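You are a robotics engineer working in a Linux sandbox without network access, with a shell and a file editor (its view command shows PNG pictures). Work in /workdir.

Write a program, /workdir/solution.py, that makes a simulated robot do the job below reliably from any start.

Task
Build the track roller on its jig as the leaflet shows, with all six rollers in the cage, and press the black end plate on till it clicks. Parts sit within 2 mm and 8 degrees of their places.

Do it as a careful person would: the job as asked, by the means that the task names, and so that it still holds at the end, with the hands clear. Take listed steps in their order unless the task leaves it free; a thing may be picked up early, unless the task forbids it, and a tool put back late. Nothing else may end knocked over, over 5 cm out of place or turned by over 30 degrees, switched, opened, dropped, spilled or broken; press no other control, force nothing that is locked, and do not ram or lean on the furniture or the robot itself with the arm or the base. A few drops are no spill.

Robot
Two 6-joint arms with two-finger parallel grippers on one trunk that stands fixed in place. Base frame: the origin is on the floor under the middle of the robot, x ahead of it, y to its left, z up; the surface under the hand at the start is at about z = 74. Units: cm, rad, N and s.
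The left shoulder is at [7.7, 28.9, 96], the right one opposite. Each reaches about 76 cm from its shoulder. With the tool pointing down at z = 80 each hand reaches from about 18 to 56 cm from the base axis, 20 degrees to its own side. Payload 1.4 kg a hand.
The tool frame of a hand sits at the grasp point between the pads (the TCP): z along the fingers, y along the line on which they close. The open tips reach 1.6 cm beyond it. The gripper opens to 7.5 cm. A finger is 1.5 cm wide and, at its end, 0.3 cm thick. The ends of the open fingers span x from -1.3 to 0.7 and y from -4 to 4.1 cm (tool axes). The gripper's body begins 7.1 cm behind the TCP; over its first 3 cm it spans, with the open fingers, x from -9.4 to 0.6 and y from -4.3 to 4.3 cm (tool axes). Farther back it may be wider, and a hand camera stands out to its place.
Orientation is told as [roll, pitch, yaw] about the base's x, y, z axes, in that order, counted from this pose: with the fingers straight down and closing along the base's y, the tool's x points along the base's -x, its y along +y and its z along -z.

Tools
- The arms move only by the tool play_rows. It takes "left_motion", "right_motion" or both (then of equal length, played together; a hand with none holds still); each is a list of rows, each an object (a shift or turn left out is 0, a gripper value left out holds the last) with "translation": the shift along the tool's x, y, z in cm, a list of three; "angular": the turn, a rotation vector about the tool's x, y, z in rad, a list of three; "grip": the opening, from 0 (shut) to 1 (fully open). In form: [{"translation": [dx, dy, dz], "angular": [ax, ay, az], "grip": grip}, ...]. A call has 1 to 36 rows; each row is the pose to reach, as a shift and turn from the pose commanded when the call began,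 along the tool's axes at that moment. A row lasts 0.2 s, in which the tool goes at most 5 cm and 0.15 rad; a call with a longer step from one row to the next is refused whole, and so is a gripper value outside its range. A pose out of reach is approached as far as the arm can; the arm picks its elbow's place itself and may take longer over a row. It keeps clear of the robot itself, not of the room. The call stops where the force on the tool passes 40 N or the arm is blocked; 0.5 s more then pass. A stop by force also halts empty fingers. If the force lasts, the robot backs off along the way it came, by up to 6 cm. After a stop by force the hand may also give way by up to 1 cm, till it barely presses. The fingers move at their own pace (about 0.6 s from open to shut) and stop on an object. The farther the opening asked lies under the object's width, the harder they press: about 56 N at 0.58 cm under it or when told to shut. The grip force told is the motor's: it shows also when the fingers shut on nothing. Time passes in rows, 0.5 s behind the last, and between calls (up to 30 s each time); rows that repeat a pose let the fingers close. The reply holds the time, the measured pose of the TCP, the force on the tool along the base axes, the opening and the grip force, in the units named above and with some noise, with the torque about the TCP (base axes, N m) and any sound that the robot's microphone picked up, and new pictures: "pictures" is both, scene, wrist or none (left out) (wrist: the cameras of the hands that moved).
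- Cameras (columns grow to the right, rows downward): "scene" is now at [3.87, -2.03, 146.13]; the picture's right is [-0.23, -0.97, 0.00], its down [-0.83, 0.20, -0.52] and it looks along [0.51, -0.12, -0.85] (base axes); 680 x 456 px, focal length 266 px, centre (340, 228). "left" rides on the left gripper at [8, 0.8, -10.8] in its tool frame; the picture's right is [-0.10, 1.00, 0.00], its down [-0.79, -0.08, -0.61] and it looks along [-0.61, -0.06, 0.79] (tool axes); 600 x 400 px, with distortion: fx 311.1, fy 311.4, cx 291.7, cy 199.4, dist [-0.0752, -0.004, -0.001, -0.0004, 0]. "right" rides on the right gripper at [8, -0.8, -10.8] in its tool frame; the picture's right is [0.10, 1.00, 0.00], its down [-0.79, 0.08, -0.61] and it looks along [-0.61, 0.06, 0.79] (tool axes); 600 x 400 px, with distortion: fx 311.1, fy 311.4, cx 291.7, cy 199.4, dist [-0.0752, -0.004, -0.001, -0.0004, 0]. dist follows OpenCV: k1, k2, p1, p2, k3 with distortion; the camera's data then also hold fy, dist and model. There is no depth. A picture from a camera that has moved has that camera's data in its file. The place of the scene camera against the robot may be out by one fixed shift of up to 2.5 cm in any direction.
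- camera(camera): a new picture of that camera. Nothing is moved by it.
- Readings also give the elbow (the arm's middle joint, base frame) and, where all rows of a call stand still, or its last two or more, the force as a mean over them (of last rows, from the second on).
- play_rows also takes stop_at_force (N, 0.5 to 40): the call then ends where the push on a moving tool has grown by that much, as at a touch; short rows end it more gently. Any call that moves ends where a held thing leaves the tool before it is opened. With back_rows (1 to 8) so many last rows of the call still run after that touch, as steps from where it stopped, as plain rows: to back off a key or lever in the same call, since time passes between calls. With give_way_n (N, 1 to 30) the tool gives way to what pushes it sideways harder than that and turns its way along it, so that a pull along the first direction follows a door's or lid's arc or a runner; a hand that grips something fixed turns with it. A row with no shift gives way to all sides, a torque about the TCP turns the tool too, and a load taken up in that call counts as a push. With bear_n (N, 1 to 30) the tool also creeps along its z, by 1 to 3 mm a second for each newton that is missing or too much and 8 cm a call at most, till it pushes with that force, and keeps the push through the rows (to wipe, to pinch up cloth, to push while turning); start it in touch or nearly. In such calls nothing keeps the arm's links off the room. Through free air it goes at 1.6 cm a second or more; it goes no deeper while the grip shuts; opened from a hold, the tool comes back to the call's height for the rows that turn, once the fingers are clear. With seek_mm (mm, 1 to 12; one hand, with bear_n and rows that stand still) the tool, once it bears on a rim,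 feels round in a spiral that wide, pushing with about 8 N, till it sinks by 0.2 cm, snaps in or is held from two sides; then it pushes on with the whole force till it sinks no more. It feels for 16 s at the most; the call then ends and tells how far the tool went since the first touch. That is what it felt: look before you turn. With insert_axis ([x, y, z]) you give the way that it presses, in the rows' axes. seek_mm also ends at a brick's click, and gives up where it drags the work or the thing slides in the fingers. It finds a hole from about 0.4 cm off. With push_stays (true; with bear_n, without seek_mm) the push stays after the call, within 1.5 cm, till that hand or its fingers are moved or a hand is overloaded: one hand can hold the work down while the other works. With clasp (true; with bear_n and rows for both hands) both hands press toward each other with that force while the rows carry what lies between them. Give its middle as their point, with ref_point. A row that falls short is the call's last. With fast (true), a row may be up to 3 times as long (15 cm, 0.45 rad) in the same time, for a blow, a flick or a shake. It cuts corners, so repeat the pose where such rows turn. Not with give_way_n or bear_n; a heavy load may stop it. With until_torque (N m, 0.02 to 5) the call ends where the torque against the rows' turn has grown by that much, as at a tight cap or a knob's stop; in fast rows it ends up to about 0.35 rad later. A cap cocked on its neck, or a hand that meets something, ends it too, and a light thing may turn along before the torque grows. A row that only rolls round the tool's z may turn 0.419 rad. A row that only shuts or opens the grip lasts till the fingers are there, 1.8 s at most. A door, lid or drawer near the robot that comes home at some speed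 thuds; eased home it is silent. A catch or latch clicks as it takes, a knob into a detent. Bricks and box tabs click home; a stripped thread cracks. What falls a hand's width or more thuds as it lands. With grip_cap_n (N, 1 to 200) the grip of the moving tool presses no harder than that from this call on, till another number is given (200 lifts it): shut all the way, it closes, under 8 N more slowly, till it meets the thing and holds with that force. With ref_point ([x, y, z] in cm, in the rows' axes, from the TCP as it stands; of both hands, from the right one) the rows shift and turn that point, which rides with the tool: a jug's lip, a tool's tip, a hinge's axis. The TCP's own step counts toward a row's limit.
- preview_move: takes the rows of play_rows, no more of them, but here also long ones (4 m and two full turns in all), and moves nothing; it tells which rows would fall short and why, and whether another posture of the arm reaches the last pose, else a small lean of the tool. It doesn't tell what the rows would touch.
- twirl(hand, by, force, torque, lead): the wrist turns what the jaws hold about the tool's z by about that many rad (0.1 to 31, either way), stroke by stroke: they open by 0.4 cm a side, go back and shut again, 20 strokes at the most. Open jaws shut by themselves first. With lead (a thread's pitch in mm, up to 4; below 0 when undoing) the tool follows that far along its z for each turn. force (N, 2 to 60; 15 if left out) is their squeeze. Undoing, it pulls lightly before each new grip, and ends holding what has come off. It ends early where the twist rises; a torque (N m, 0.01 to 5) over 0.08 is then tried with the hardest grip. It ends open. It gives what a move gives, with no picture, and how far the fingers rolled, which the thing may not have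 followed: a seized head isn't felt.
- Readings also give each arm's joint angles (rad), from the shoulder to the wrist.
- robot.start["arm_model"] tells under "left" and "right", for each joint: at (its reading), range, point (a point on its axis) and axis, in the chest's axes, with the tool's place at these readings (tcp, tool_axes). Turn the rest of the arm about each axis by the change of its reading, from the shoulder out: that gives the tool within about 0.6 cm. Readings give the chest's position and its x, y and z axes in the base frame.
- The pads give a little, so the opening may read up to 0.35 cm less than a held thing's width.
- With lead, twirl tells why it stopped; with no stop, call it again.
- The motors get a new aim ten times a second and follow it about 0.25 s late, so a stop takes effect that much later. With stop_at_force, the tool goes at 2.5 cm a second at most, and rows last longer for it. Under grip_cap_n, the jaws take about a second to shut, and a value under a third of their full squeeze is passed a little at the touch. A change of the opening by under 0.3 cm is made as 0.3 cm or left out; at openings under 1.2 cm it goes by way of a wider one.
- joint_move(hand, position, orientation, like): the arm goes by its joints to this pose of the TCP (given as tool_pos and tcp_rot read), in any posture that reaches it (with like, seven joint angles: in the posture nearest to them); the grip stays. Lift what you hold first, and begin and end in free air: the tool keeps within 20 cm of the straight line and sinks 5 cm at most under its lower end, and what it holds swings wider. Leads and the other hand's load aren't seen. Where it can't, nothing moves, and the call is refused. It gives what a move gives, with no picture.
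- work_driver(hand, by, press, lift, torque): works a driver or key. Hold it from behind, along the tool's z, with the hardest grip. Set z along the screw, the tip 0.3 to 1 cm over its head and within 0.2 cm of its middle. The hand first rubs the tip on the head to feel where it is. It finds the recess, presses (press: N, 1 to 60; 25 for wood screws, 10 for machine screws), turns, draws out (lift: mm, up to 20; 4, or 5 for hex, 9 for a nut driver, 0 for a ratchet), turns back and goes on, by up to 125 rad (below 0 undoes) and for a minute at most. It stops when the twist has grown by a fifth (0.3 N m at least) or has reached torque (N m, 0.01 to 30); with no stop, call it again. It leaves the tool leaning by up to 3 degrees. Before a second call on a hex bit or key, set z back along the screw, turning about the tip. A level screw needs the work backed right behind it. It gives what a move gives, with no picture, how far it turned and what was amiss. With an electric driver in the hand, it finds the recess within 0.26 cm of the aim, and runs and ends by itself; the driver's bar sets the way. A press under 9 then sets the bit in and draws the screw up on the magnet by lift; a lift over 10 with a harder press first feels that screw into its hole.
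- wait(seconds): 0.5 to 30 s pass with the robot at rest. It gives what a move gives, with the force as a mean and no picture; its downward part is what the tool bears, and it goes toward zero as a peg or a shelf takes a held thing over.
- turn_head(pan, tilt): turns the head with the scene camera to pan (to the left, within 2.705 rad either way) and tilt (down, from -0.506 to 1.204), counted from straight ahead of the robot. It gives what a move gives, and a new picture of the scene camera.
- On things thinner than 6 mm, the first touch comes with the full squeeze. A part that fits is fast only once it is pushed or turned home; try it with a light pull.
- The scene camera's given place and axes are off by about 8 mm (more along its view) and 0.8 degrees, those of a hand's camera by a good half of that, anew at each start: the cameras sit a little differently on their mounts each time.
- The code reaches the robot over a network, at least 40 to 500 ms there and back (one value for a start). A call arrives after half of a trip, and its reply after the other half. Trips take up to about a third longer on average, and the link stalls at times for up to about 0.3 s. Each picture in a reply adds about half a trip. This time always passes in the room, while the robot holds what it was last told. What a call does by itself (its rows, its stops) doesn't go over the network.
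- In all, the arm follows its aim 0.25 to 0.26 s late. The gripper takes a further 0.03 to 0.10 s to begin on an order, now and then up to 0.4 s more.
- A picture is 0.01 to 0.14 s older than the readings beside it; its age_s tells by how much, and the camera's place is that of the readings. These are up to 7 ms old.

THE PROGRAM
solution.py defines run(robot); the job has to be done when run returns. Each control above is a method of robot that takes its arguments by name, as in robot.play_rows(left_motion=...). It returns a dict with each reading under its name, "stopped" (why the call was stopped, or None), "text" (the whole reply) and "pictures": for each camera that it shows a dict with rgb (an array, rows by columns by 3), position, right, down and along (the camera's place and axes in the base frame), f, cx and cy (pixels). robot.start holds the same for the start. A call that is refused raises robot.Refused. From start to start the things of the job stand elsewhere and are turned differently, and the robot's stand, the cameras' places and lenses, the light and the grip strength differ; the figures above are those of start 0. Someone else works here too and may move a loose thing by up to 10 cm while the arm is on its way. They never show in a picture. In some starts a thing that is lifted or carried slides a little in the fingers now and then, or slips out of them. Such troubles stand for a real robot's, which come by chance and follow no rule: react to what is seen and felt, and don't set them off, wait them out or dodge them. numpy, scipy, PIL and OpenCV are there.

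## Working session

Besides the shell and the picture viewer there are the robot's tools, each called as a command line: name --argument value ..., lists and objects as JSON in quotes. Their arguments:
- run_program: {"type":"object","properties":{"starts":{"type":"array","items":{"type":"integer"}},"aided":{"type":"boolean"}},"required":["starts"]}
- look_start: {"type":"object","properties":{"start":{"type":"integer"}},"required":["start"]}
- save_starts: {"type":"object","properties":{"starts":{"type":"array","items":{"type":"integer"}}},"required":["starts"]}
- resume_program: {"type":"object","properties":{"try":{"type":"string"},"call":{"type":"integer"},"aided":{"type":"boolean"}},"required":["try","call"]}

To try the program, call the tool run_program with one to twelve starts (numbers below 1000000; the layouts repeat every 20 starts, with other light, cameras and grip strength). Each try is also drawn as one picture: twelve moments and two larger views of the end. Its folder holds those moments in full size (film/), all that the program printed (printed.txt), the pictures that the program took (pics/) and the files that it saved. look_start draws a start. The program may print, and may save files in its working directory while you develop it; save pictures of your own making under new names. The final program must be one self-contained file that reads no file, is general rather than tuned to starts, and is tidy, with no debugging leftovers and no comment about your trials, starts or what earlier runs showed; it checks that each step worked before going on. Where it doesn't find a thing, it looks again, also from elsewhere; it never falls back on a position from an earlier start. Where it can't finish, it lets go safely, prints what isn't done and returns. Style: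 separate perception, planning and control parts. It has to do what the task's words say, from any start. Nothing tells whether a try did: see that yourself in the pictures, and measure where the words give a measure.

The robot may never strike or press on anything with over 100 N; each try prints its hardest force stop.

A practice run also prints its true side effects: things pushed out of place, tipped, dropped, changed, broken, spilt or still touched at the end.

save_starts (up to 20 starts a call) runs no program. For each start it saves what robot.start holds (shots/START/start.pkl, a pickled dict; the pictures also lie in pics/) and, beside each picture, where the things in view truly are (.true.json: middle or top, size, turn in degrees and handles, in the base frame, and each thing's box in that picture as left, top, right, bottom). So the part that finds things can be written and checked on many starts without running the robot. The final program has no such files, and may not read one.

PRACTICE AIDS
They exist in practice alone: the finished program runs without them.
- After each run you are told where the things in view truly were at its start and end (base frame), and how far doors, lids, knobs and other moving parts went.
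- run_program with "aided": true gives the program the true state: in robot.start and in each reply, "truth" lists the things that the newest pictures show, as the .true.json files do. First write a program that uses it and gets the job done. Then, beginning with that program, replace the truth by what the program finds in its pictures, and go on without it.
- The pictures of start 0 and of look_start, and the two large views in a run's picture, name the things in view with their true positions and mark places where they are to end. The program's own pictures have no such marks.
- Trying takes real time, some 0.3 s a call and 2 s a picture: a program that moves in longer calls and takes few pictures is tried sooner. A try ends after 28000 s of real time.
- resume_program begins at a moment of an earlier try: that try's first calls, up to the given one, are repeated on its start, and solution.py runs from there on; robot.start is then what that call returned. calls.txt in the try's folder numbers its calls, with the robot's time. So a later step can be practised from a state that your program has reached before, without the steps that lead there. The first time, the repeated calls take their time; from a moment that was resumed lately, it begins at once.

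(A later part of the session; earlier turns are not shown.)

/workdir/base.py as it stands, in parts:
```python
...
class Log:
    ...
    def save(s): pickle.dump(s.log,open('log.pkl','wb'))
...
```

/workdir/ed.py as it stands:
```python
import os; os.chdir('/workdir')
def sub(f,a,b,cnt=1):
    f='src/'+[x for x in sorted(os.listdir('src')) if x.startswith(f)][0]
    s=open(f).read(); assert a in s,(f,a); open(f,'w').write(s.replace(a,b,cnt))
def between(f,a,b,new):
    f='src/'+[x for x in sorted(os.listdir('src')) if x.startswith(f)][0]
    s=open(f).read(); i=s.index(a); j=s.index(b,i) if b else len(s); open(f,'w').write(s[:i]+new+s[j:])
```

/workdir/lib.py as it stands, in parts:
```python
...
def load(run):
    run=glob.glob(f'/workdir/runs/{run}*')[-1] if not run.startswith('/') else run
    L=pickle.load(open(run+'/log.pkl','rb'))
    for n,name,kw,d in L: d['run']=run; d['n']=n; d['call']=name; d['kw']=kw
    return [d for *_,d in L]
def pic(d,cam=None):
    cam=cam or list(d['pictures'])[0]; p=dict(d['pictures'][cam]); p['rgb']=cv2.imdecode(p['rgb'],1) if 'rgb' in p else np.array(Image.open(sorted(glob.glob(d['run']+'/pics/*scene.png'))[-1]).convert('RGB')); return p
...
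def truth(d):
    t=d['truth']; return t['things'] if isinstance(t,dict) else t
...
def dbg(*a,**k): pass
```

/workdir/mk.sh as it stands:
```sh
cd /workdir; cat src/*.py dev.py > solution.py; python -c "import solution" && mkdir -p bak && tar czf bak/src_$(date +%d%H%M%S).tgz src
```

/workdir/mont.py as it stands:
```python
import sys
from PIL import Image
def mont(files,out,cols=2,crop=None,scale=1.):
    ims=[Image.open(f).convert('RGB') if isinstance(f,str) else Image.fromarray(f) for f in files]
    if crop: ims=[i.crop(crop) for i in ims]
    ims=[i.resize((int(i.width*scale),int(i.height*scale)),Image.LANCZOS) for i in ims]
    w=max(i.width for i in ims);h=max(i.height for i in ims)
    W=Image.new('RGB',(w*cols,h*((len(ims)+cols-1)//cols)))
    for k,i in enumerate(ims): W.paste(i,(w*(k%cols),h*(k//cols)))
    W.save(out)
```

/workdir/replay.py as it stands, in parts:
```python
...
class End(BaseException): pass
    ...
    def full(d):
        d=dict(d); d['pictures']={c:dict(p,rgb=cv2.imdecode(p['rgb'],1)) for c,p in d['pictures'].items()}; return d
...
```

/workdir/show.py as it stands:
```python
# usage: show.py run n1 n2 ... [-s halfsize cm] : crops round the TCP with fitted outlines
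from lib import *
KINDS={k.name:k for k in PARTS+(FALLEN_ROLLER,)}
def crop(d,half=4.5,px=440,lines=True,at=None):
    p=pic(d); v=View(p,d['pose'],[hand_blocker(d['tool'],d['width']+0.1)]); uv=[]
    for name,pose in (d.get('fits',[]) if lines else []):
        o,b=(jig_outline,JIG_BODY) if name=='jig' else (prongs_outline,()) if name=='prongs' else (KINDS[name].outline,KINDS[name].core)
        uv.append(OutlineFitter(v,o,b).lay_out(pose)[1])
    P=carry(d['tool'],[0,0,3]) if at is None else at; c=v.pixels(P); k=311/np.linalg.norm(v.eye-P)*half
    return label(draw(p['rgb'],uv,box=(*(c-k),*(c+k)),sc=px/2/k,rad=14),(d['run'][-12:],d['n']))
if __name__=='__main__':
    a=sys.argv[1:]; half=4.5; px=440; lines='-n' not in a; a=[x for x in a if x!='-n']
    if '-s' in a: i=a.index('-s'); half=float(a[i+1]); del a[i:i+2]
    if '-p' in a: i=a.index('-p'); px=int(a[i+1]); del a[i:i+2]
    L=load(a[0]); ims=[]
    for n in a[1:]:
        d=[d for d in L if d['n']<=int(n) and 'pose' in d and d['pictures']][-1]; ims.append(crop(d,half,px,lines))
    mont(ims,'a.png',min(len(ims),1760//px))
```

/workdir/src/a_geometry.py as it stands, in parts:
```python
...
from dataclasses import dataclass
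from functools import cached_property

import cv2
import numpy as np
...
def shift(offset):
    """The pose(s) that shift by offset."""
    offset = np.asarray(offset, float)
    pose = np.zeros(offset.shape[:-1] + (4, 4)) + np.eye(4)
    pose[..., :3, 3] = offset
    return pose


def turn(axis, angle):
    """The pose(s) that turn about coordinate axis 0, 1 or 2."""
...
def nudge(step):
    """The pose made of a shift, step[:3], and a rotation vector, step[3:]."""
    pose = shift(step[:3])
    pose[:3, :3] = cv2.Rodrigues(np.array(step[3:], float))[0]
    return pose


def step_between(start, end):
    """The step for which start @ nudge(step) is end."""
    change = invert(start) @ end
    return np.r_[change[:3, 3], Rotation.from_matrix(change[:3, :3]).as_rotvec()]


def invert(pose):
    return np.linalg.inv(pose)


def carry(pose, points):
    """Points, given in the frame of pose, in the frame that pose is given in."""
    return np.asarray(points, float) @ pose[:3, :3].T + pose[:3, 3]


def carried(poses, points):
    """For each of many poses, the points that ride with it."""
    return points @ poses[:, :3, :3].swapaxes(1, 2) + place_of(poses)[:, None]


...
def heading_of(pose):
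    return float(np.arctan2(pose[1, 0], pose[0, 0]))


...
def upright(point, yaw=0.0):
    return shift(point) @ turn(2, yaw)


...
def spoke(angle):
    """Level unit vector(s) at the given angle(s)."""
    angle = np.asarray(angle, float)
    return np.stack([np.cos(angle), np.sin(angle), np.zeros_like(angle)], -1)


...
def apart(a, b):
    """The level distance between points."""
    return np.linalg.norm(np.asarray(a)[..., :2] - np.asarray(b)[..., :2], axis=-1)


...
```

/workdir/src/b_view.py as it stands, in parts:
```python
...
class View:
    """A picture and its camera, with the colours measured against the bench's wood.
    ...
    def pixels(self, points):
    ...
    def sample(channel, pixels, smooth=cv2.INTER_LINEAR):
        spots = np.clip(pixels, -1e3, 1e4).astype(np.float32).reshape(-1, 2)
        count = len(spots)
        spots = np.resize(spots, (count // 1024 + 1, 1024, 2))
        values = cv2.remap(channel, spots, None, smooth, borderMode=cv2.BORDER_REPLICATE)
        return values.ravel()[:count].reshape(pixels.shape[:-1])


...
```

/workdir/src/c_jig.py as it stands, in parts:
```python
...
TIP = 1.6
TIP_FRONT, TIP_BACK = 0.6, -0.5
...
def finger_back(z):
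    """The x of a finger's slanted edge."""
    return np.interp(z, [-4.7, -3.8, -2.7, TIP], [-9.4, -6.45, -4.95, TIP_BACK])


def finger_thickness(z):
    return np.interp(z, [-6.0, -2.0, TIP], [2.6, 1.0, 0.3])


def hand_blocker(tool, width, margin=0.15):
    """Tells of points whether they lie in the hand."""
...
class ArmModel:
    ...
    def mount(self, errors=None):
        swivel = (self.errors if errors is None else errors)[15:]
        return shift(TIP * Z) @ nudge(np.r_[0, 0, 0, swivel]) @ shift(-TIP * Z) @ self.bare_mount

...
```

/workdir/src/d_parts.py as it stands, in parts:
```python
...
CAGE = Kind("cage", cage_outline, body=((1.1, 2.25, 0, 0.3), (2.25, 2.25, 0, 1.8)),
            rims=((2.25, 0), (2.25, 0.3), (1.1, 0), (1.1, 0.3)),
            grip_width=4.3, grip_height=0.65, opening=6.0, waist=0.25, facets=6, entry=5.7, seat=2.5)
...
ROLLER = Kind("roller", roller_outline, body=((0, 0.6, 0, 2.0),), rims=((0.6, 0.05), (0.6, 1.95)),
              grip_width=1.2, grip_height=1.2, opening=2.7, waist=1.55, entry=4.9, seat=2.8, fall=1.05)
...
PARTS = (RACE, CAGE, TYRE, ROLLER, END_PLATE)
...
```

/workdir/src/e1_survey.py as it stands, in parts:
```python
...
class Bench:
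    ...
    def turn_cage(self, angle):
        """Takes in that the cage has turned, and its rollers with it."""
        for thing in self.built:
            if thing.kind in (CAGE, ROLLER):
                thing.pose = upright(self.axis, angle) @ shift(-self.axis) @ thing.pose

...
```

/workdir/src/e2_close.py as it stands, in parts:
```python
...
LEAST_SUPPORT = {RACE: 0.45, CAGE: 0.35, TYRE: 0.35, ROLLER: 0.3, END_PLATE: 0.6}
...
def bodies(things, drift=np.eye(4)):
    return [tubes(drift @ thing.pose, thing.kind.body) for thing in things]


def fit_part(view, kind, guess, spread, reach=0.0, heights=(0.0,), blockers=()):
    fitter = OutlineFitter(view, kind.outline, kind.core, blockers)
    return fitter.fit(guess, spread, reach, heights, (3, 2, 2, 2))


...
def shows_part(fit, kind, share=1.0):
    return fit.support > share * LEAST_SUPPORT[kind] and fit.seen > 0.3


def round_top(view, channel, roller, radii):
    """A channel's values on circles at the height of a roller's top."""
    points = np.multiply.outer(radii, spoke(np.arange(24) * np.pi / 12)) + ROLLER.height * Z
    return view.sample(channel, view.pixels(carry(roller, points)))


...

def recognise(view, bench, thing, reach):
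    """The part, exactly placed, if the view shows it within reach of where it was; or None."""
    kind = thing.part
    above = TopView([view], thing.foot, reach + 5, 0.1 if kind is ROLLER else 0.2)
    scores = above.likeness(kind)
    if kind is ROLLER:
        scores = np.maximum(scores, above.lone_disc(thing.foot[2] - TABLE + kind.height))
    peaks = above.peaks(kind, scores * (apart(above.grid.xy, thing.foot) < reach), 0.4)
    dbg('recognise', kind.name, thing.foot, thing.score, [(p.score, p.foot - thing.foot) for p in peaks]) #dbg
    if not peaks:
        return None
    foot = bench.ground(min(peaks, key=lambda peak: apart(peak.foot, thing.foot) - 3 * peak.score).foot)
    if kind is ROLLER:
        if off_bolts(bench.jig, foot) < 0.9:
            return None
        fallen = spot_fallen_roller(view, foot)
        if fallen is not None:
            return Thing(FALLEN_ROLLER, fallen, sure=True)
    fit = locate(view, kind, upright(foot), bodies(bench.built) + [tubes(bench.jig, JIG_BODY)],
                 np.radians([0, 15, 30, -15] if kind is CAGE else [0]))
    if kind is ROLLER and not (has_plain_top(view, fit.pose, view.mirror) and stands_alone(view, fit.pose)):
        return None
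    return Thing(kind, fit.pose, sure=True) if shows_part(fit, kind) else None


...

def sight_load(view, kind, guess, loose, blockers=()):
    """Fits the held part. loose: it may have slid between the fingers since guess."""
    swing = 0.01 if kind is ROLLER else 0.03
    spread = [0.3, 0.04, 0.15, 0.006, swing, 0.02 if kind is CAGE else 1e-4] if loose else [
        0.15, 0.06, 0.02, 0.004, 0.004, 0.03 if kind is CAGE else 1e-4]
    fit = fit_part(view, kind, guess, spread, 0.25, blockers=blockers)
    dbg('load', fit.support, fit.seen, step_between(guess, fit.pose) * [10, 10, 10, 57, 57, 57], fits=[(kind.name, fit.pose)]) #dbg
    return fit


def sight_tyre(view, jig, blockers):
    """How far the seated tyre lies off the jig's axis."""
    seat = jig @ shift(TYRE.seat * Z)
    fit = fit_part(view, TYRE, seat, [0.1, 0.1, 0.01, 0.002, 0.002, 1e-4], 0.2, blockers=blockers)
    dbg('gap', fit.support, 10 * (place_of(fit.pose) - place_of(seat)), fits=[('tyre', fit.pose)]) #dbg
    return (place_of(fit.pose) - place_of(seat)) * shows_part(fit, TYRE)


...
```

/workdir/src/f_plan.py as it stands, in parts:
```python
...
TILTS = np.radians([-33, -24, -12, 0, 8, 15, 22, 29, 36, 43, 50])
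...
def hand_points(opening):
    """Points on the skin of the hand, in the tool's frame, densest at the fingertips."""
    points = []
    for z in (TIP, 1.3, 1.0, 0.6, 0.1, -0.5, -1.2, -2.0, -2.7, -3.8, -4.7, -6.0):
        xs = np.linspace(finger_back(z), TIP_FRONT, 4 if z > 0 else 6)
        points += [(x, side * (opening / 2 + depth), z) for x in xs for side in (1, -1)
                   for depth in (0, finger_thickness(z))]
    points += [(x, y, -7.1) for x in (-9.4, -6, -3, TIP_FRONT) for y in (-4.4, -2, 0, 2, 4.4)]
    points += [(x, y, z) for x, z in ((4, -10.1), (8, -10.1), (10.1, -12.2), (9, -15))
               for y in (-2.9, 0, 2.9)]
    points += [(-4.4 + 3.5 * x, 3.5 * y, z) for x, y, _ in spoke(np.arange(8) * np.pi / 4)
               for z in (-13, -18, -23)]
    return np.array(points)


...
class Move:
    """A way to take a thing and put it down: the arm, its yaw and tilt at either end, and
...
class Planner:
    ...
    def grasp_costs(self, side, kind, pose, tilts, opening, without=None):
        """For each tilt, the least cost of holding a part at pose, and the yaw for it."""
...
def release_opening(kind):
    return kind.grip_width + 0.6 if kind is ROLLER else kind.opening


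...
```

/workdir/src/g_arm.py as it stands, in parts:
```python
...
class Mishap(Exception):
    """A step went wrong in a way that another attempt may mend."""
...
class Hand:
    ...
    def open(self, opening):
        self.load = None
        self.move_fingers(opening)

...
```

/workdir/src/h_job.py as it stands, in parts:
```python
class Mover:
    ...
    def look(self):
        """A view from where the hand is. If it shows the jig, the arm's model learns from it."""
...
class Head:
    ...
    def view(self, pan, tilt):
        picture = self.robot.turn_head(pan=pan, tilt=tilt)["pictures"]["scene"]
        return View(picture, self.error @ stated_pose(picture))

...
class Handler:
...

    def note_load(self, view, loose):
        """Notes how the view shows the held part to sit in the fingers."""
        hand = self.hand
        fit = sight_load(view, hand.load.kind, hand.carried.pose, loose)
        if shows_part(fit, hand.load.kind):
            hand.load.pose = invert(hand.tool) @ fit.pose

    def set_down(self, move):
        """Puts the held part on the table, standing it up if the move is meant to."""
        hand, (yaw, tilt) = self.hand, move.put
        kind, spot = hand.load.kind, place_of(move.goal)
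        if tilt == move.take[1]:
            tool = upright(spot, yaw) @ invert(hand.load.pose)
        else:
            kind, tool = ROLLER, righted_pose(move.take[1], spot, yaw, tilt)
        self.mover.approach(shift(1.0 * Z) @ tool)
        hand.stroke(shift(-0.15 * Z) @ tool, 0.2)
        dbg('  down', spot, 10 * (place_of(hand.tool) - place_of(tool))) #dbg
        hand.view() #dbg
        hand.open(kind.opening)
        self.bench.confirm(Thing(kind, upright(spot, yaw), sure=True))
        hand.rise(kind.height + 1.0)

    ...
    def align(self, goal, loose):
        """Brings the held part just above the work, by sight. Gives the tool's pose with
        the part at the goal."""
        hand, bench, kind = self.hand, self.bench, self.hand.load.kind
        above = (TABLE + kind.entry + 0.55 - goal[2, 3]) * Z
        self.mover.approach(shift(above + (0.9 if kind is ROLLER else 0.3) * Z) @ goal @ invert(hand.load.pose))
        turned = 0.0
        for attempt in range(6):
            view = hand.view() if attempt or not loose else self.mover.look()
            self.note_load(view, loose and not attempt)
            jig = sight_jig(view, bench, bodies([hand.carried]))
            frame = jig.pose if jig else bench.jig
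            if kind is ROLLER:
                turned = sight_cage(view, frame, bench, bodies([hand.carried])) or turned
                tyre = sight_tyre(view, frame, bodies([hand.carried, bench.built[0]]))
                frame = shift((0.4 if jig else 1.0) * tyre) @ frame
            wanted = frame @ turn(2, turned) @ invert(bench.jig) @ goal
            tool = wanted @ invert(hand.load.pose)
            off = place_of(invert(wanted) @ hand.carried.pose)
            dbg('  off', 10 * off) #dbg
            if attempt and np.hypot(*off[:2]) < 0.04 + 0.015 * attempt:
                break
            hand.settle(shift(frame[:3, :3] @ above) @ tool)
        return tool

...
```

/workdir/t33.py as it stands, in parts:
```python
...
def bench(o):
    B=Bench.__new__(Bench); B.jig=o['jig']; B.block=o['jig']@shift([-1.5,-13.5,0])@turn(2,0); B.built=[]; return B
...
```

```bash
cd /workdir; awk '$1>=405 && $1<=480' runs/025*125/dbg.txt | grep -v " jig " | cut -c1-130 | head -60; python show.py 025*125 418 421 425 454 461 -s 4 -p 350; cp a.png b.png; python show.py 029*240 144 147 151 163 182 -s 4 -p 350; python -c "
from PIL import Image
a,b=Image.open('b.png'),Image.open('a.png'); c=Image.new('RGB',(a.width,a.height+b.height)); c.paste(a,(0,0)); c.paste(b,(0,a.height)); c.save('a.png')"
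```

```text
407 work roller 0.00 0.67 1.00 [0.5 -0.0 0.8 -0.0 0.3 -0.0]
407 work roller 1.26 0.69 1.00 [-0.5 -0.6 11.1 0.4 -0.3 -0.0]
407 work roller 2.10 0.52 1.00 [-1.2 0.1 20.0 -0.1 -1.0 -0.0]
407 work roller 0.00 0.92 1.00 [0.0 0.2 -0.3 -0.2 0.0 -0.0]
407 work roller 1.26 0.62 1.00 [-0.6 -0.2 11.1 0.1 -0.5 0.0]
407 work roller 2.10 0.52 1.00 [0.1 -0.5 21.3 0.5 -0.0 -0.0]
407 work roller 0.00 0.75 0.92 [-0.4 0.2 -0.5 -0.1 -0.3 0.0]
407 work roller 1.26 0.52 1.00 [-0.9 0.5 12.5 -0.5 -0.9 -0.0]
407 work roller 2.10 0.65 1.00 [-1.9 0.6 20.0 -0.6 -1.7 -0.0]
407 work roller 0.00 0.71 1.00 [1.0 1.1 0.6 -1.0 0.9 -0.0]
407 work roller 1.26 0.67 1.00 [0.4 1.2 12.0 -1.2 0.5 -0.0]
407 work roller 2.10 0.44 1.00 [0.2 1.3 20.3 -1.3 0.2 0.0]
407 work roller 0.00 0.82 0.83 [0.6 0.1 -1.1 -0.1 0.7 0.0]
407 work roller 1.26 0.71 1.00 [0.6 -0.5 13.1 0.4 0.6 0.0]
407 work roller 2.10 0.69 1.00 [0.4 -0.4 20.4 0.4 0.4 -0.0]
407 work roller 0.00 0.75 1.00 [-0.2 0.1 -0.4 -0.2 -0.2 -0.0]
407 work roller 1.26 0.56 1.00 [-0.1 0.5 12.9 -0.5 -0.2 0.0]
407 work roller 2.10 0.61 1.00 [-0.8 0.7 20.3 -0.7 -0.7 -0.0]
411 recognise end plate [51.0 4.0 74.0] 1.00 [[1.00 [0.0 0.2 0.0]]]
411 locate end plate 0.97 1.00 [3.1 -0.5 0.0]
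411 TAKE end plate [51.3 4.2 74.0] left 3.70 [10.0 22.0] [330.0 22.0]
415 locate end plate 0.82 0.49 [-1.6 0.3 -0.0]
415   off [-1.0 -0.8 1.2]
418 locate end plate 0.76 0.46 [-0.2 0.1 -0.0]
418   off [-0.4 0.4 -1.8]
420   shut 5.09 [0.8 -0.2 1.1]
421 load 0.35 0.95 [0.4 0.1 -0.0 0.0 0.0 -0.0]
423 STOPPED stopped in row 6 (left hand): the held thing left the tool; the commanded pose is now the measured one
423 MISHAP the end plate left the fingers
428 work end plate 0.00 0.21 1.00 [-1.2 -0.9 -2.6 0.7 -0.6 -0.0]
428 work end plate 0.48 0.41 1.00 [1.2 1.4 8.5 -0.7 -0.0 0.0]
428 work end plate 0.80 0.40 1.00 [1.2 1.4 8.7 -0.5 0.0 0.0]
432 work end plate 0.00 0.20 1.00 [-1.4 0.9 -1.3 -0.6 -0.3 -0.0]
432 work end plate 0.48 0.25 1.00 [0.2 -1.8 4.0 1.1 -1.6 -0.0]
432 work end plate 0.80 0.25 1.00 [-0.4 -0.6 5.2 -1.0 1.2 -0.0]
437 work end plate 0.00 0.38 1.00 [1.2 -1.2 -1.7 1.3 -0.3 -0.0]
437 work end plate 0.48 0.23 1.00 [1.0 -1.5 3.9 -0.3 0.3 0.0]
437 work end plate 0.80 0.25 1.00 [0.0 -0.4 8.4 0.8 0.5 0.0]
442 recognise end plate [51.0 4.5 74.0] 1.00 [[0.85 [-0.2 0.0 0.0]]]
442 locate end plate 0.88 1.00 [1.1 0.6 -0.0]
442 TAKE end plate [50.9 4.5 74.0] left 4.20 [350.0 15.0] [0.0 15.0]
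446 locate end plate 0.50 0.58 [0.3 -0.2 0.0]
446   off [2.5 -5.8 4.8]
451 locate end plate 0.50 0.55 [0.2 -0.3 0.0]
451   off [-0.5 0.2 -0.9]
453   shut 5.09 [-1.0 1.0 -1.2]
454 load 0.27 0.94 [-0.4 -0.1 0.0 -0.0 -0.0 -0.0]
458 load 0.41 0.94 [-0.0 -0.3 0.7 -0.1 4.3 -0.0]
458   off [-0.3 -2.8 25.6]
461 load 0.29 0.94 [-0.2 -0.3 -0.0 -0.0 0.0 0.0]
461   off [-0.3 0.0 13.2]
462   in 0.00 [1.9 0.3 2.4] [0.20 -1.50 2.50]
468 work end plate 0.00 0.97 1.00 [-0.2 0.1 1.9 0.4 1.2 0.0]
468 work end plate 0.48 0.97 1.00 [-0.2 0.2 2.3 0.6 1.4 -0.0]
468 work end plate 0.80 0.97 1.00 [-0.2 0.2 2.5 0.8 1.5 -0.0]
474   touch [0.9 -0.1 1.9] [0.10 -0.30 0.80]
475   bear [-1.70 6.20 30.10] [43.51 3.75 81.03] snap
```

View /workdir/a.png

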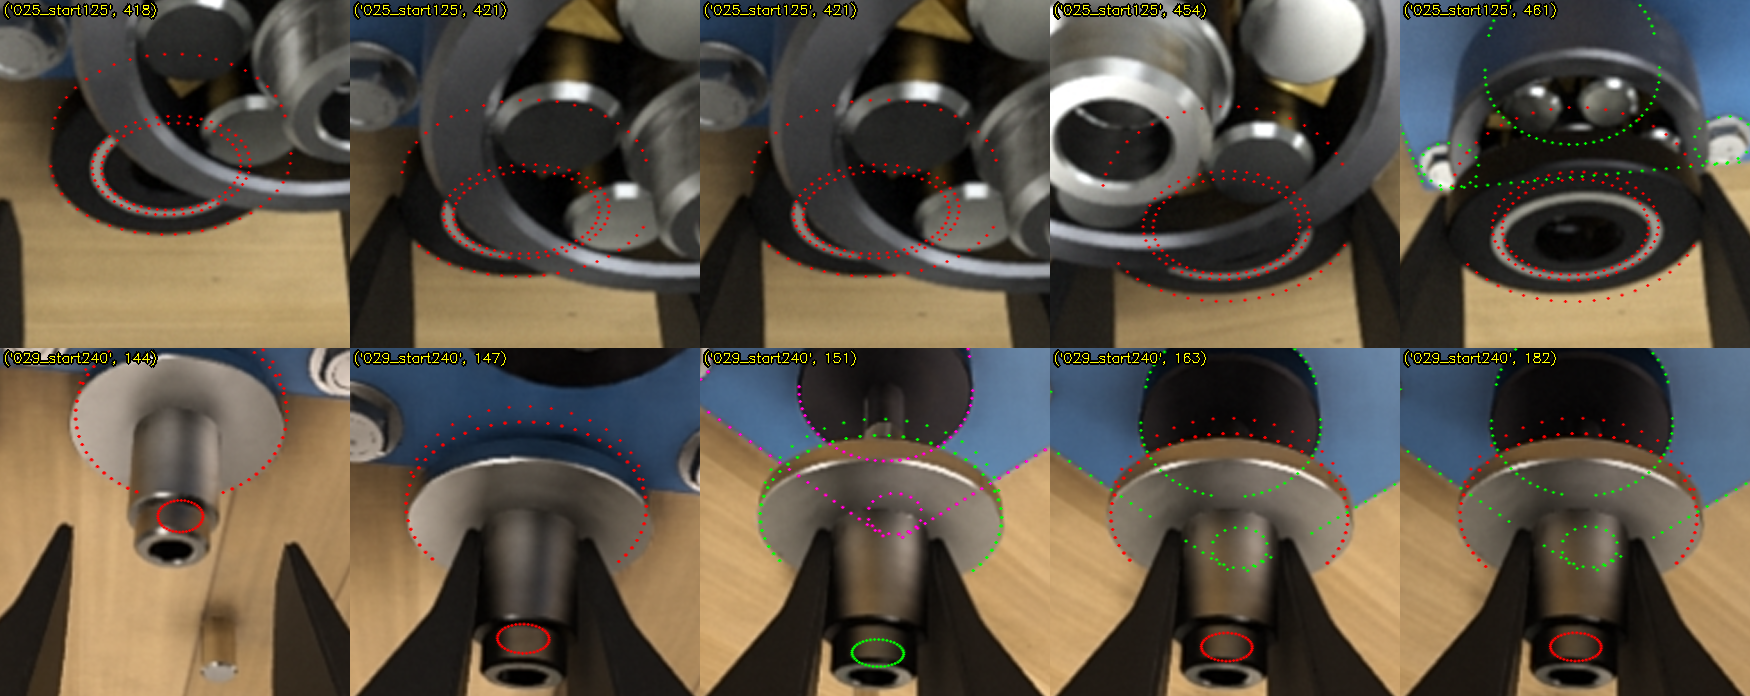

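```bash
cd /workdir; python - <<'EOF'
from ed import *
between('e2','def round_top(','def recognise(','''def round_top(view, channel, roller, radii=(0.1, 0.25, 0.36)):
    """A channel's values on circles at the height of a roller's top."""
    points = np.multiply.outer(radii, spoke(np.arange(24) * np.pi / 12)) + ROLLER.height * Z
    return view.sample(channel, view.pixels(carry(roller, points)))


def has_plain_top(view, roller, steel):
    """Whether there is an even face of steel where the roller's top would be."""
    light, steel = (round_top(view, channel, roller) for channel in (view.light, steel))
    return light.std() < 0.15 * (light.mean() + 0.2) and steel.mean() > 0.75


def stands_alone(view, roller):
    return round_top(view, view.mirror, roller, (0.75, 0.88)).mean() < 0.42


''')
between('e2','def sight_load(','def sight_tyre(','''def sight_load(view, kind, guess, loose, blockers=()):
    """The held part's pose, or None if it doesn't show. It is looked for close to guess, then
    farther off. loose: it may have slid between the fingers."""
    swing, spin = (0.01, 1e-4) if kind is ROLLER else (0.03, 0.03 if kind is CAGE else 1e-4)
    snug, slid = [0.15, 0.06, 0.02, 0.004, 0.004, spin], [0.3, 0.04, 0.15, 0.006, swing, spin]
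    for spread, reach, swings, share in ((slid if loose else snug, 0.25, (0,), 1.0),
                                         (slid, 0.7, (0,) if kind is ROLLER else (0, -0.12, 0.12), 1.35)):
        fit = max((fit_part(view, kind, guess @ swivel(kind.grip_height * Z, turn(1, angle)), spread, reach,
                            blockers=blockers) for angle in swings), key=lambda fit: fit.support)
        dbg('load', fit.support, fit.seen, step_between(guess, fit.pose) * [10, 10, 10, 57, 57, 57], reach, fits=[(kind.name, fit.pose)]) #dbg
        if shows_part(fit, kind, share) and (kind is not ROLLER or round_top(view, view.mirror, fit.pose).mean() > 0.65):
            return fit.pose
    return None


''')
sub('a','''def step_between(''','''def swivel(point, rotation):
    """The pose that turns about a point."""
    return shift(point) @ rotation @ shift(-point)


def step_between(''')
sub('c','''        swivel = (self.errors if errors is None else errors)[15:]
        return shift(TIP * Z) @ nudge(np.r_[0, 0, 0, swivel]) @ shift(-TIP * Z) @ self.bare_mount''','''        twist = (self.errors if errors is None else errors)[15:]
        return swivel(TIP * Z, nudge(np.r_[0, 0, 0, twist])) @ self.bare_mount''')
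sub('e1','upright(self.axis, angle) @ shift(-self.axis) @ thing.pose','swivel(self.axis, turn(2, angle)) @ thing.pose')
EOF
cat > t57.py <<'EOF'
from lib import *
KINDS={k.name:k for k in PARTS}
def job(r):
    L=load(r); out=[]
    lines=[l for l in open(r+'/dbg.txt') if ' load ' in l]
    sup={int(l.split()[0]):float(l.split()[2]) for l in lines}
    for d in L:
        if not(d.get('load') and d['load'][0] in KINDS and d['load'][0]!='roller' and d['pictures'] and d['n'] in sup): continue
        kind=KINDS[d['load'][0]]
        if sup[d['n']]>LEAST_SUPPORT[kind]+0.03: continue
        v=View(pic(d),d['pose'],[hand_blocker(d['tool'],d['width']+0.1)]); g=d['tool']@d['load'][1]
        log=[]; globals()['dbg']=lambda *a,**k: log.append(a); import lib; lib.dbg=lambda *a,**k: log.append(a)
        p=sight_load(v,kind,g,True)
        out.append('%s %d %s old %.2f %s | '%(r[-12:],d['n'],kind.name,sup[d['n']],p is not None)+' | '.join('%.2f %s'%(a[1],a[3][[0,1,2,4]].round(1)) for a in log))
    return out
if __name__=='__main__':
    from multiprocessing import Pool
    with Pool() as p: R=sum(p.map(job,sorted(glob.glob('/workdir/runs/02[4-9]*')),1),[])
    print(len(R)); print('\n'.join(R[:14]+R[14::3]))
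EOF
python t57.py
```

```text
37
024_start103 127 cage old 0.37 True | 0.38 [ 0.1 -0.5 -0.6 -1.2]
024_start128 106 cage old 0.37 True | 0.48 [-0.2  0.   1.2 -1.5]
025_start125 421 end plate old 0.35 False | 0.36 [ 0.7  0.  -0.2  0.1] | 0.39 [-0.4  0.2  1.   2.3]
025_start125 454 end plate old 0.27 False | 0.28 [-1.4 -0.1  0.9  0.3] | 0.43 [ 2.  -0.4  0.   9.6]
025_start125 458 end plate old 0.41 False | 0.41 [-0.  -0.3  0.7  4.3] | 0.80 [-1.3 -0.   2.4  9.7]
025_start125 461 end plate old 0.29 False | 0.34 [-1.4 -0.3  1.2  1.8] | 0.76 [-1.3 -0.1  2.4  9.6]
025_start126 100 inner race old 0.37 True | 0.64 [ 0.4 -0.1 -3.3 -2.1]
027_start240 157 inner race old 0.38 True | 0.57 [-0.   0.3  0.3 -4.4]
027_start240 161 inner race old 0.46 True | 0.46 [-0.   0.1 -0.2 -2.8]
028_start113 99 inner race old 0.48 True | 0.58 [-1.8 -0.2  5.3  0.5]
028_start113 103 inner race old 0.39 False | 0.39 [-2.4 -0.4  1.6 -1.1] | 0.53 [-1.7 -0.5  3.6 -6.7]
028_start113 108 inner race old 0.37 True | 0.47 [-2.  -0.4  2.8 -2.4]
028_start113 112 inner race old 0.36 True | 0.69 [-2.1 -0.4  5.5 -0.4]
028_start113 114 inner race old 0.33 True | 0.68 [-2.2 -0.3  5.3 -0.2]
028_start113 120 inner race old 0.35 True | 0.71 [-2.7 -0.2  5.5  0.3]
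028_start113 130 inner race old 0.37 True | 0.54 [-2.2 -0.3  4.1 -2.9]
029_start240 147 inner race old 0.16 False | 0.20 [ 0.9 -0.4 -0.7 -2.7] | 0.52 [ 2.5 -0.2  1.1  9.2]
029_start240 161 inner race old 0.27 False | 0.40 [-0.2  0.3  2.6  0.7] | 0.59 [1.6 0.4 2.1 8.7]
029_start240 173 inner race old 0.27 True | 0.43 [-0.2  0.3  2.6  0.8] | 0.61 [1.5 0.4 2.1 8.8]
029_start240 188 inner race old 0.31 False | 0.38 [0.4 0.3 2.2 0.8] | 0.55 [1.5 0.4 2.2 8.6]
029_start240 198 inner race old 0.35 False | 0.38 [0.6 0.3 2.  0.9] | 0.55 [1.4 0.3 2.2 8.7]
029_start240 212 inner race old 0.25 True | 0.42 [-0.1  0.3  2.3  1. ] | 0.62 [0.9 0.3 2.6 9.2]
```

```bash
cd /workdir; awk '$1>=84 && $1<=140' runs/028*113/dbg.txt | grep -v " jig " | cut -c1-130 | head -50; awk '$1>=84 && $1<=112' runs/025*126/dbg.txt | grep -v " jig " | cut -c1-130 | head -20; python show.py 028*113 93 96 99 103 114 -s 4 -p 350
```

```text
87 recognise inner race [20.0 -11.4 74.0] 1.00 [[1.00 [0.0 0.0 0.0]]]
87 locate inner race 0.64 1.00 [1.3 0.7 0.0]
87 TAKE inner race [20.1 -11.3 74.0] left 2.00 [350.0 -12.0] [230.0 -12.0]
91 locate inner race 0.51 0.87 [1.2 -0.3 0.0]
91   off [-1.9 0.2 2.3]
96 locate inner race 0.51 0.95 [-0.5 -0.0 0.0]
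96   off [-0.2 -0.8 0.2]
98   shut 2.02 [-1.5 0.6 -0.4]
99 load 0.48 0.50 [0.7 0.3 0.0 0.0 -0.0 0.0]
103 load 0.39 0.83 [-2.4 -0.4 1.6 0.1 -1.1 -0.0]
103   off [-0.3 1.3 30.1]
108 load 0.37 0.83 [-2.4 -0.7 0.0 0.0 -0.0 -0.0]
108   off [0.6 0.5 25.1]
112 load 0.36 0.82 [-1.4 -0.4 0.0 -0.0 0.1 0.0]
112   off [0.8 -0.1 26.0]
114 load 0.33 0.82 [-1.4 -0.4 0.0 -0.0 0.1 -0.0]
114   off [0.2 -0.7 25.1]
115   in 1.30 [1.5 -0.8 0.8] [0.20 -0.10 -1.50]
116   in 0.00 [1.0 -0.5 12.0] [-1.90 -0.90 8.90]
120 load 0.35 0.82 [-1.3 -0.2 0.0 -0.0 0.1 0.0]
120   off [-0.1 0.4 31.8]
123 load 0.38 0.82 [-1.7 -0.3 0.1 -0.0 -0.0 0.0]
123   off [0.2 -0.6 25.2]
127 load 0.39 0.82 [-2.0 -0.3 -0.0 -0.0 -0.1 0.0]
127   off [-0.1 0.9 25.7]
130 load 0.37 0.82 [-2.0 -0.3 0.0 -0.0 -0.1 0.0]
130   off [0.1 -0.3 26.6]
131   in 1.30 [-1.0 1.3 0.1] [0.10 -0.60 -0.40]
132   in 0.00 [-0.9 1.0 11.5] [-2.80 -0.50 9.00]
136 load 0.40 0.83 [-2.4 -0.2 0.0 0.0 -0.0 0.0]
136   off [1.3 2.7 32.0]
139 load 0.34 0.82 [-1.3 -0.3 0.0 -0.1 0.1 0.0]
139   off [-0.3 -0.3 24.9]
140   in 1.30 [-0.8 0.9 -0.5] [-0.90 0.00 -0.20]
85 load 0.73 0.79 [-0.8 0.1 -2.3 0.0 -0.9 0.0]
85   off [-1.3 -0.9 30.2]
91 load 0.71 0.80 [-0.3 -0.0 0.1 0.0 -0.1 -0.0]
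91   off [-0.3 0.8 25.9]
96 load 0.72 0.80 [-0.0 0.0 0.1 -0.0 -0.0 -0.0]
96   off [-0.6 0.7 25.2]
100 load 0.37 0.80 [-2.7 0.2 -0.2 -0.0 -0.1 -0.0]
100   off [-0.4 0.3 25.8]
101   in 1.30 [-0.4 0.5 1.4] [-0.80 0.40 -1.10]
102   in 0.00 [-0.6 0.5 5.8] [-0.50 -1.00 4.60]
108 work inner race 0.00 0.62 1.00 [0.0 0.3 -0.9 -0.4 0.1 -0.0]
108 work inner race 1.14 0.56 1.00 [0.4 -0.1 7.8 -0.3 -0.5 0.0]
108 work inner race 1.90 0.41 1.00 [-0.2 -1.1 14.3 -0.9 0.3 0.0]
```

View /workdir/a.png

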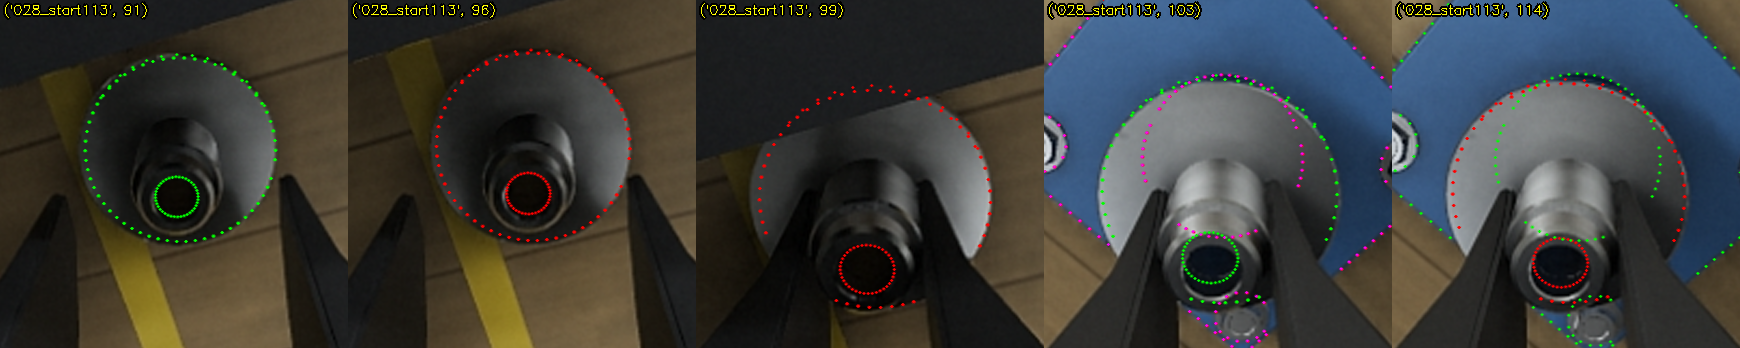

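```bash
cd /workdir; python - <<'EOF'
from ed import *
between('e2','def sight_load(','def sight_tyre(','''def sight_load(view, kind, guess, loose, blockers=()):
    """The held part's pose, or None if it doesn't show. A fit far from guess has to be the
    clearly better one. loose: the part may have slid between the fingers."""
    small, spin = kind is ROLLER, 0.03 if kind is CAGE else 1e-4
    snug = [0.15, 0.06, 0.02, 0.004, 0.004, spin]
    slid = [0.3, 0.04, 0.15, 0.006, 0.01 if small else 0.03, spin]
    fits = [(0.0, fit_part(view, kind, guess, slid if loose else snug, 0.25, blockers=blockers))]
    for swing, height in [(0, 0)] if small else product((-0.12, 0, 0.12), (-0.4, 0, 0.4)):
        start = guess @ swivel(kind.grip_height * Z, turn(1, swing)) @ shift(height * Z)
        fits.append((0.3 if small else 0.1, fit_part(view, kind, start, slid, 0.7, blockers=blockers)))
    fits = [(fit.support - handicap, fit) for handicap, fit in fits if shows_part(fit, kind, 1.3 if handicap else 1.0)
            and not (small and round_top(view, view.mirror, fit.pose).mean() < 0.65)]
    best = max(fits, key=lambda entry: entry[0])[1] if fits else None
    dbg('load', *([best.support, best.seen, step_between(guess, best.pose) * [10, 10, 10, 57, 57, 57]] if best else ['NONE']), fits=[(kind.name, best.pose if best else guess)]) #dbg
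    return best and best.pose


''')
sub('a','from functools import cached_property\n','from functools import cached_property\nfrom itertools import product\n')
EOF
cat > t57.py <<'EOF'
from lib import *
import lib
KINDS={k.name:k for k in PARTS}
def job(r):
    L=load(r); out=[]
    lines=[l for l in open(r+'/dbg.txt') if ' load ' in l]
    sup={int(l.split()[0]):float(l.split()[2]) for l in lines}
    k=0
    for d in L:
        if not(d.get('load') and d['load'][0] in KINDS and d['pictures'] and d['n'] in sup):
            if d['pictures']: k=0
            continue
        kind=KINDS[d['load'][0]]
        v=View(pic(d),d['pose'],[hand_blocker(d['tool'],d['width']+0.1)]); g=d['tool']@d['load'][1]
        old=[p for n,p in d['fits'] if n==kind.name][0]
        log=[]; lib.dbg=lambda *a,**k: log.append(a)
        t=time.process_time(); p=sight_load(v,kind,g,k==1); t=time.process_time()-t
        out.append((r[-12:],d['n'],kind.name,k,sup[d['n']],log[0][1] if p is not None else 0,step_between(old,p)*[10,10,10,57,57,57] if p is not None else None,t)); k+=1
    return out
if __name__=='__main__':
    from multiprocessing import Pool
    with Pool() as p: R=sum(p.map(job,sorted(glob.glob('/workdir/runs/02[4589]*')),1),[])
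    print(len(R),'time',np.percentile([r[-1] for r in R],[50,95]))
    last=None
    for r in R:
        if r[6] is None or np.abs(r[6][:3]).max()>0.6:
            if last and last[0]==r[0] and last[2]==r[2] and r[3]>3 and r[1]-last[1]<30: last=r; continue
            last=r; print(*r[:4],'%.2f %.2f'%r[4:6],None if r[6] is None else r[6][[0,1,2,4]].round(1))
EOF
python t57.py
```

```text
1049 time [0.022 0.335]
024_start103 434 end plate 0 0.65 1.00 [-1.2 -0.1  2.9  2.2]
024_start109 165 tyre 0 0.53 0.63 [ 2.1  0.2 -1.4 -1.5]
024_start128 106 cage 0 0.37 0.48 [-0.5 -0.   1.1 -1.5]
024_start134 167 tyre 0 0.61 0.81 [ 3.1  0.3 -1.3  0.4]
024_start134 387 roller 0 0.25 0.00 None
025_start104 360 roller 0 0.00 0.00 None
025_start120 147 tyre 0 0.51 0.67 [ 2.6  0.5 -1.8 -0.4]
025_start121 183 tyre 0 0.42 0.52 [ 1.5 -0.4 -1.5  0.7]
025_start121 481 end plate 0 0.89 0.99 [ 1.5  0.2 -1.9 -0.7]
025_start122 412 end plate 0 0.75 0.88 [ 0.6  0.  -1.2  0.7]
025_start125 152 tyre 0 0.52 0.65 [ 3.2 -0.2 -2.7  0.4]
025_start125 421 end plate 0 0.35 0.00 None
025_start125 454 end plate 0 0.27 0.00 None
025_start125 458 end plate 1 0.41 0.80 [-1.4  0.3  1.6  5.4]
025_start125 461 end plate 2 0.29 0.00 None
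025_start126 100 inner race 4 0.37 0.70 [ 3.1 -0.3 -3.1 -2.3]
025_start126 123 cage 0 0.48 0.67 [-0.9 -0.1  4.4  0.5]
025_start127 207 tyre 0 0.52 0.66 [ 3.6 -0.2 -2.4  0.3]
025_start127 221 tyre 3 0.45 0.56 [-1.7  0.7  2.5 -0.3]
025_start131 185 tyre 1 0.48 0.61 [ 3.   0.4 -3.   1. ]
028_start113 99 inner race 0 0.48 0.60 [-2.6 -0.4  5.4  0.4]
028_start113 103 inner race 1 0.39 0.66 [-0.4  0.3  4.4  1.4]
028_start113 108 inner race 2 0.37 0.67 [-0.3  0.6  6.3 -0.1]
028_start113 112 inner race 3 0.36 0.69 [-0.8  0.   5.4 -0.4]
028_start113 192 tyre 0 0.45 0.63 [ 3.8 -0.7 -3.2  0.1]
028_start113 200 tyre 2 0.56 0.68 [ 1.7  0.6 -2.2  0.2]
028_start113 205 tyre 3 0.53 0.67 [ 2.1  0.5 -2.3 -0.1]
028_start117 149 tyre 0 0.65 0.76 [ 2.2 -0.4 -1.4 -0.1]
029_start240 147 inner race 0 0.16 0.72 [-1.   0.9  5.2 12. ]
029_start240 151 inner race 1 0.37 0.80 [-3.  -0.5  3.8  9.7]
029_start240 156 inner race 2 0.32 0.74 [-4.9 -0.3  5.3 10.4]
029_start240 161 inner race 3 0.27 0.76 [-4.4 -0.2  5.6 10.7]
029_start240 235 inner race 0 0.66 0.92 [-0.9  0.   1.7 -0. ]
029_start246 354 tyre 0 0.53 0.65 [ 1.5  0.1 -1.7 -0.5]
029_start246 358 tyre 1 0.47 0.62 [-1.6 -0.9  2.1 -2.1]
029_start246 577 end plate 0 0.69 0.92 [ 0.7  0.1 -1.1  0.9]
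029_start255 165 inner race 0 0.72 0.88 [ 0.6 -0.3 -1.   0.2]
029_start255 407 tyre 0 0.47 0.58 [ 2.2  0.5 -2.5  0.8]
029_start255 573 roller 0 0.11 0.56 [-3.   0.3 -0.3 -0. ]
029_start255 577 roller 1 0.43 0.56 [-7.6 -0.2 -0.3 -0.1]
029_start255 581 roller 2 0.40 0.57 [-8.3 -0.   0.5 -0.1]
029_start255 585 roller 3 0.50 0.00 None
```

```bash
cd /workdir; cat > t58.py <<'EOF'
from lib import *
import lib
KINDS={k.name:k for k in PARTS}
def job(r):
    L=load(r); out=[]; k=0
    race=[t for d in L if 'truth' in d for t in truth(d) if 'race' in t['name']][-1]
    if abs(race['centre'][2]-77.8)>0.15: return []
    for d in L:
        if not(d.get('load') and d['load'][0] in KINDS and d['pictures'] and any(n==d['load'][0] for n,p in d.get('fits',[]))):
            if d['pictures']: k=0
            continue
        kind=KINDS[d['load'][0]]; k+=1
        J=[p for n,p in d['fits'] if n=='jig']
        if not J or k==1 or kind is ROLLER: continue
        ts=[t for t in truth(d) if kind.name.split()[-1] in t['name'] and t['centre'][2]>78.5 and apart(t['centre'],race['centre'])<1.5]
        if not ts: continue
        v=View(pic(d),d['pose'],[hand_blocker(d['tool'],d['width']+0.1)]); g=d['tool']@d['load'][1]
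        old=[p for n,p in d['fits'] if n==kind.name][0]
        new=sight_load(v,kind,g,k==2)
        free=max((fit_part(v,kind,g@shift(h*Z),[0.5,0.3,0.5,0.006,0.03,0.03 if kind is CAGE else 1e-4],0.7) for h in (-0.3,0,0.3)),key=lambda f:f.support).pose
        true=np.array(ts[0]['centre'])-np.r_[race['centre'][:2],74]
        yaw=np.arctan2(*(-d['tool'][[1,0],0]))
        def err(p):
            if p is None: return np.full(3,np.nan)
            e=carry(upright(0*Z,heading_of(J[-1]))@invert(J[-1])@p,kind.height/2*Z)-true
            return 10*carry(turn(2,-yaw),e)
        out.append((r[-12:],d['n'],kind.name,k,err(old),err(new),err(free)))
    return out
if __name__=='__main__':
    from multiprocessing import Pool
    with Pool() as p: R=sum(p.map(job,sorted(glob.glob('/workdir/runs/02[4589]*')),1),[])
    np.set_printoptions(precision=1)
    for name in KINDS:
        a=[r for r in R if r[2]==name]
        if not a: continue
        for i,t in ((4,'old'),(5,'new'),(6,'free')):
            e=np.array([r[i] for r in a]); print(name,len(a),t,'median',np.nanmedian(e,0),'x pct',np.nanpercentile(e[:,0],[2,16,84,98]),'z',np.nanpercentile(e[:,2],[2,16,84,98]))
EOF
python t58.py
```

```text
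inner race 84 old median [-0.4 -0.1  0.2] x pct [-1.7 -1.1  0.5  1.5] z [-6.5 -3.9  1.   1.5]
inner race 84 new median [-0.7 -0.2  0.7] x pct [-1.7 -1.3  0.   0.6] z [-0.7 -0.1  1.3  1.8]
inner race 84 free median [-0.4 -0.1  0.5] x pct [-1.7 -1.2  0.3  1. ] z [-3.7 -0.6  1.1  1.6]
cage 75 old median [-0.3  0.   0.8] x pct [-1.1 -0.7  0.2  0.6] z [0.2 0.6 1.4 1.9]
cage 75 new median [-0.3  0.   0.8] x pct [-1.1 -0.7  0.2  0.6] z [0.2 0.6 1.4 1.9]
cage 75 free median [-0.4 -0.1  0.9] x pct [-1.1 -0.8  0.1  0.6] z [0.2 0.6 1.4 1.9]
tyre 61 old median [-1.  -0.   1.2] x pct [-2.9 -1.6  0.9  1.9] z [-1.2 -0.3  1.8  4.5]
tyre 61 new median [-1.   0.1  1. ] x pct [-3.6 -1.6  1.1  1.9] z [-1.7 -0.4  1.7  4.9]
tyre 61 free median [ 0.9  0.  -0.1] x pct [-3.9 -2.4  1.6  2. ] z [-1.6 -1.1  2.3  4.8]
end plate 62 old median [ 0.  -0.1  0.1] x pct [-1.1 -0.6  0.6  1.5] z [-2.3 -0.5  0.9  1.3]
end plate 62 new median [ 0.  -0.1  0.2] x pct [-1.1 -0.6  0.5  1.4] z [-0.9 -0.4  0.9  1.3]
end plate 62 free median [-0.  -0.1  0.3] x pct [-1.1 -0.7  0.6  1.8] z [-2.  -0.4  0.9  1.3]
```

```bash
cd /workdir; python - <<'EOF'
from ed import *
between('e2','def sight_load(','def sight_tyre(','''def sight_load(view, kind, guess, loose, blockers=()):
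    """The held part's pose, or None if it doesn't show. It is looked for close to guess first.
    loose: it may have slid between the fingers."""
    small, spin = kind is ROLLER, 0.03 if kind is CAGE else 1e-4
    snug = [0.15, 0.06, 0.02, 0.004, 0.004, spin]
    slid = [0.3, 0.04, 0.15, 0.006, 0.01 if small else 0.03, spin]
    shifted = [guess @ swivel(kind.grip_height * Z, turn(1, swing)) @ shift(height * Z)
               for swing, height in product((-0.12, 0, 0.12), (-0.4, 0, 0.4))]
    for starts, spread, reach, share in (([guess], slid if loose else snug, 0.25, 1.0),
                                         ([guess] if small else shifted, slid, 0.7, 1.25)):
        fit = max((fit_part(view, kind, start, spread, reach, blockers=blockers) for start in starts),
                  key=lambda fit: fit.support)
        dbg('load', fit.support, fit.seen, step_between(guess, fit.pose) * [10, 10, 10, 57, 57, 57], reach, fits=[(kind.name, fit.pose)]) #dbg
        if shows_part(fit, kind, share) and (not small or round_top(view, view.mirror, fit.pose).mean() > 0.65):
            return fit.pose
    return None


''')
between('h','    def note_load(','    def set_down(','''    def note_load(self, view, loose):
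        """Notes how the view shows the held part to sit in the fingers. Tells whether it does."""
        hand = self.hand
        pose = sight_load(view, hand.load.kind, hand.carried.pose, loose, bodies(self.bench.built))
        if pose is not None:
            hand.load.pose = invert(hand.tool) @ pose
        return pose is not None

''')
sub('h','''        turned = 0.0
        for attempt in range(6):
            view = hand.view() if attempt or not loose else self.mover.look()
            self.note_load(view, loose and not attempt)
''','''        turned, seen = 0.0, False
        for attempt in range(6):
            view = hand.view() if attempt or not loose else self.mover.look()
            seen |= self.note_load(view, loose and not seen)
            if attempt > 1 and not seen:
                raise Mishap(f"the {kind.name} sits awry in the fingers")
''')
sub('h','if attempt and np.hypot(*off[:2]) < 0.04 + 0.015 * attempt:','if attempt and seen and np.hypot(*off[:2]) < 0.04 + 0.015 * attempt:')
EOF
grep -n "def release_opening" -A3 src/f_plan.py; grep -n "def transfer" -A14 src/f_plan.py
```

```text
323:def release_opening(kind):
324-    return kind.grip_width + 0.6 if kind is ROLLER else kind.opening
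325-
326-
151:    def transfer(self, thing, goals, last_side=None, dislike=0):
152-        """The best move of a thing to one of the goal poses. dislike: a cost for each tilt."""
153-        best, kind = Move(np.inf), thing.kind
154-        for side in self.models:
155-            take, take_yaws = self.grasp_costs(side, kind, thing.pose, TILTS, kind.opening, thing)
156-            take += 4 * (TILTS - 0.1) ** 2 + dislike + 0.5 * (side != last_side)
157-            for goal in goals if np.isfinite(take).any() else ():
158-                put, put_yaws = self.grasp_costs(side, kind, goal, TILTS, release_opening(kind), thing)
159-                k = np.argmin(take + put)
160-                if take[k] + put[k] < best.cost:
161-                    best = Move(take[k] + put[k], side, (take_yaws[k], TILTS[k]), (put_yaws[k], TILTS[k]), goal)
162-        return best
163-
164-    def righting(self, thing):
165-        """The best move that stands a fallen roller up, by tilting the hand that holds it."""
```

```bash
cd /workdir; python - <<'EOF'
from ed import *
sub('f','''    """Points on the skin of the hand, in the tool's frame, densest at the fingertips."""
    points = []
    for z in (TIP, 1.3, 1.0, 0.6, 0.1, -0.5, -1.2, -2.0, -2.7, -3.8, -4.7, -6.0):
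        xs = np.linspace(finger_back(z), TIP_FRONT, 4 if z > 0 else 6)
        points += [(x, side * (opening / 2 + depth), z) for x in xs for side in (1, -1)
                   for depth in (0, finger_thickness(z))]
''','''    """Points on the skin of the hand, in the tool's frame, densest at the fingertips. Given
    several openings, the fingers are there at each."""
    points = []
    for z in (TIP, 1.3, 1.0, 0.6, 0.1, -0.5, -1.2, -2.0, -2.7, -3.8, -4.7, -6.0):
        xs = np.linspace(finger_back(z), TIP_FRONT, 4 if z > 0 else 6)
        points += [(x, side * (gap / 2 + depth), z) for x, gap, side, depth
                   in product(xs, np.atleast_1d(opening), (1, -1), (0, finger_thickness(z)))]
''')
sub('f','''        best, kind = Move(np.inf), thing.kind
        for side in self.models:
            take, take_yaws = self.grasp_costs(side, kind, thing.pose, TILTS, kind.opening, thing)''','''        best, kind = Move(np.inf), thing.kind
        openings = [release_opening(kind)] + [kind.grip_width] * (kind is ROLLER)
        for side in self.models:
            take, take_yaws = self.grasp_costs(side, kind, thing.pose, TILTS, kind.opening, thing)''')
sub('f','self.grasp_costs(side, kind, goal, TILTS, release_opening(kind), thing)','self.grasp_costs(side, kind, goal, TILTS, openings, thing)')
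EOF
sh mk.sh
```

```text
(no output)
```

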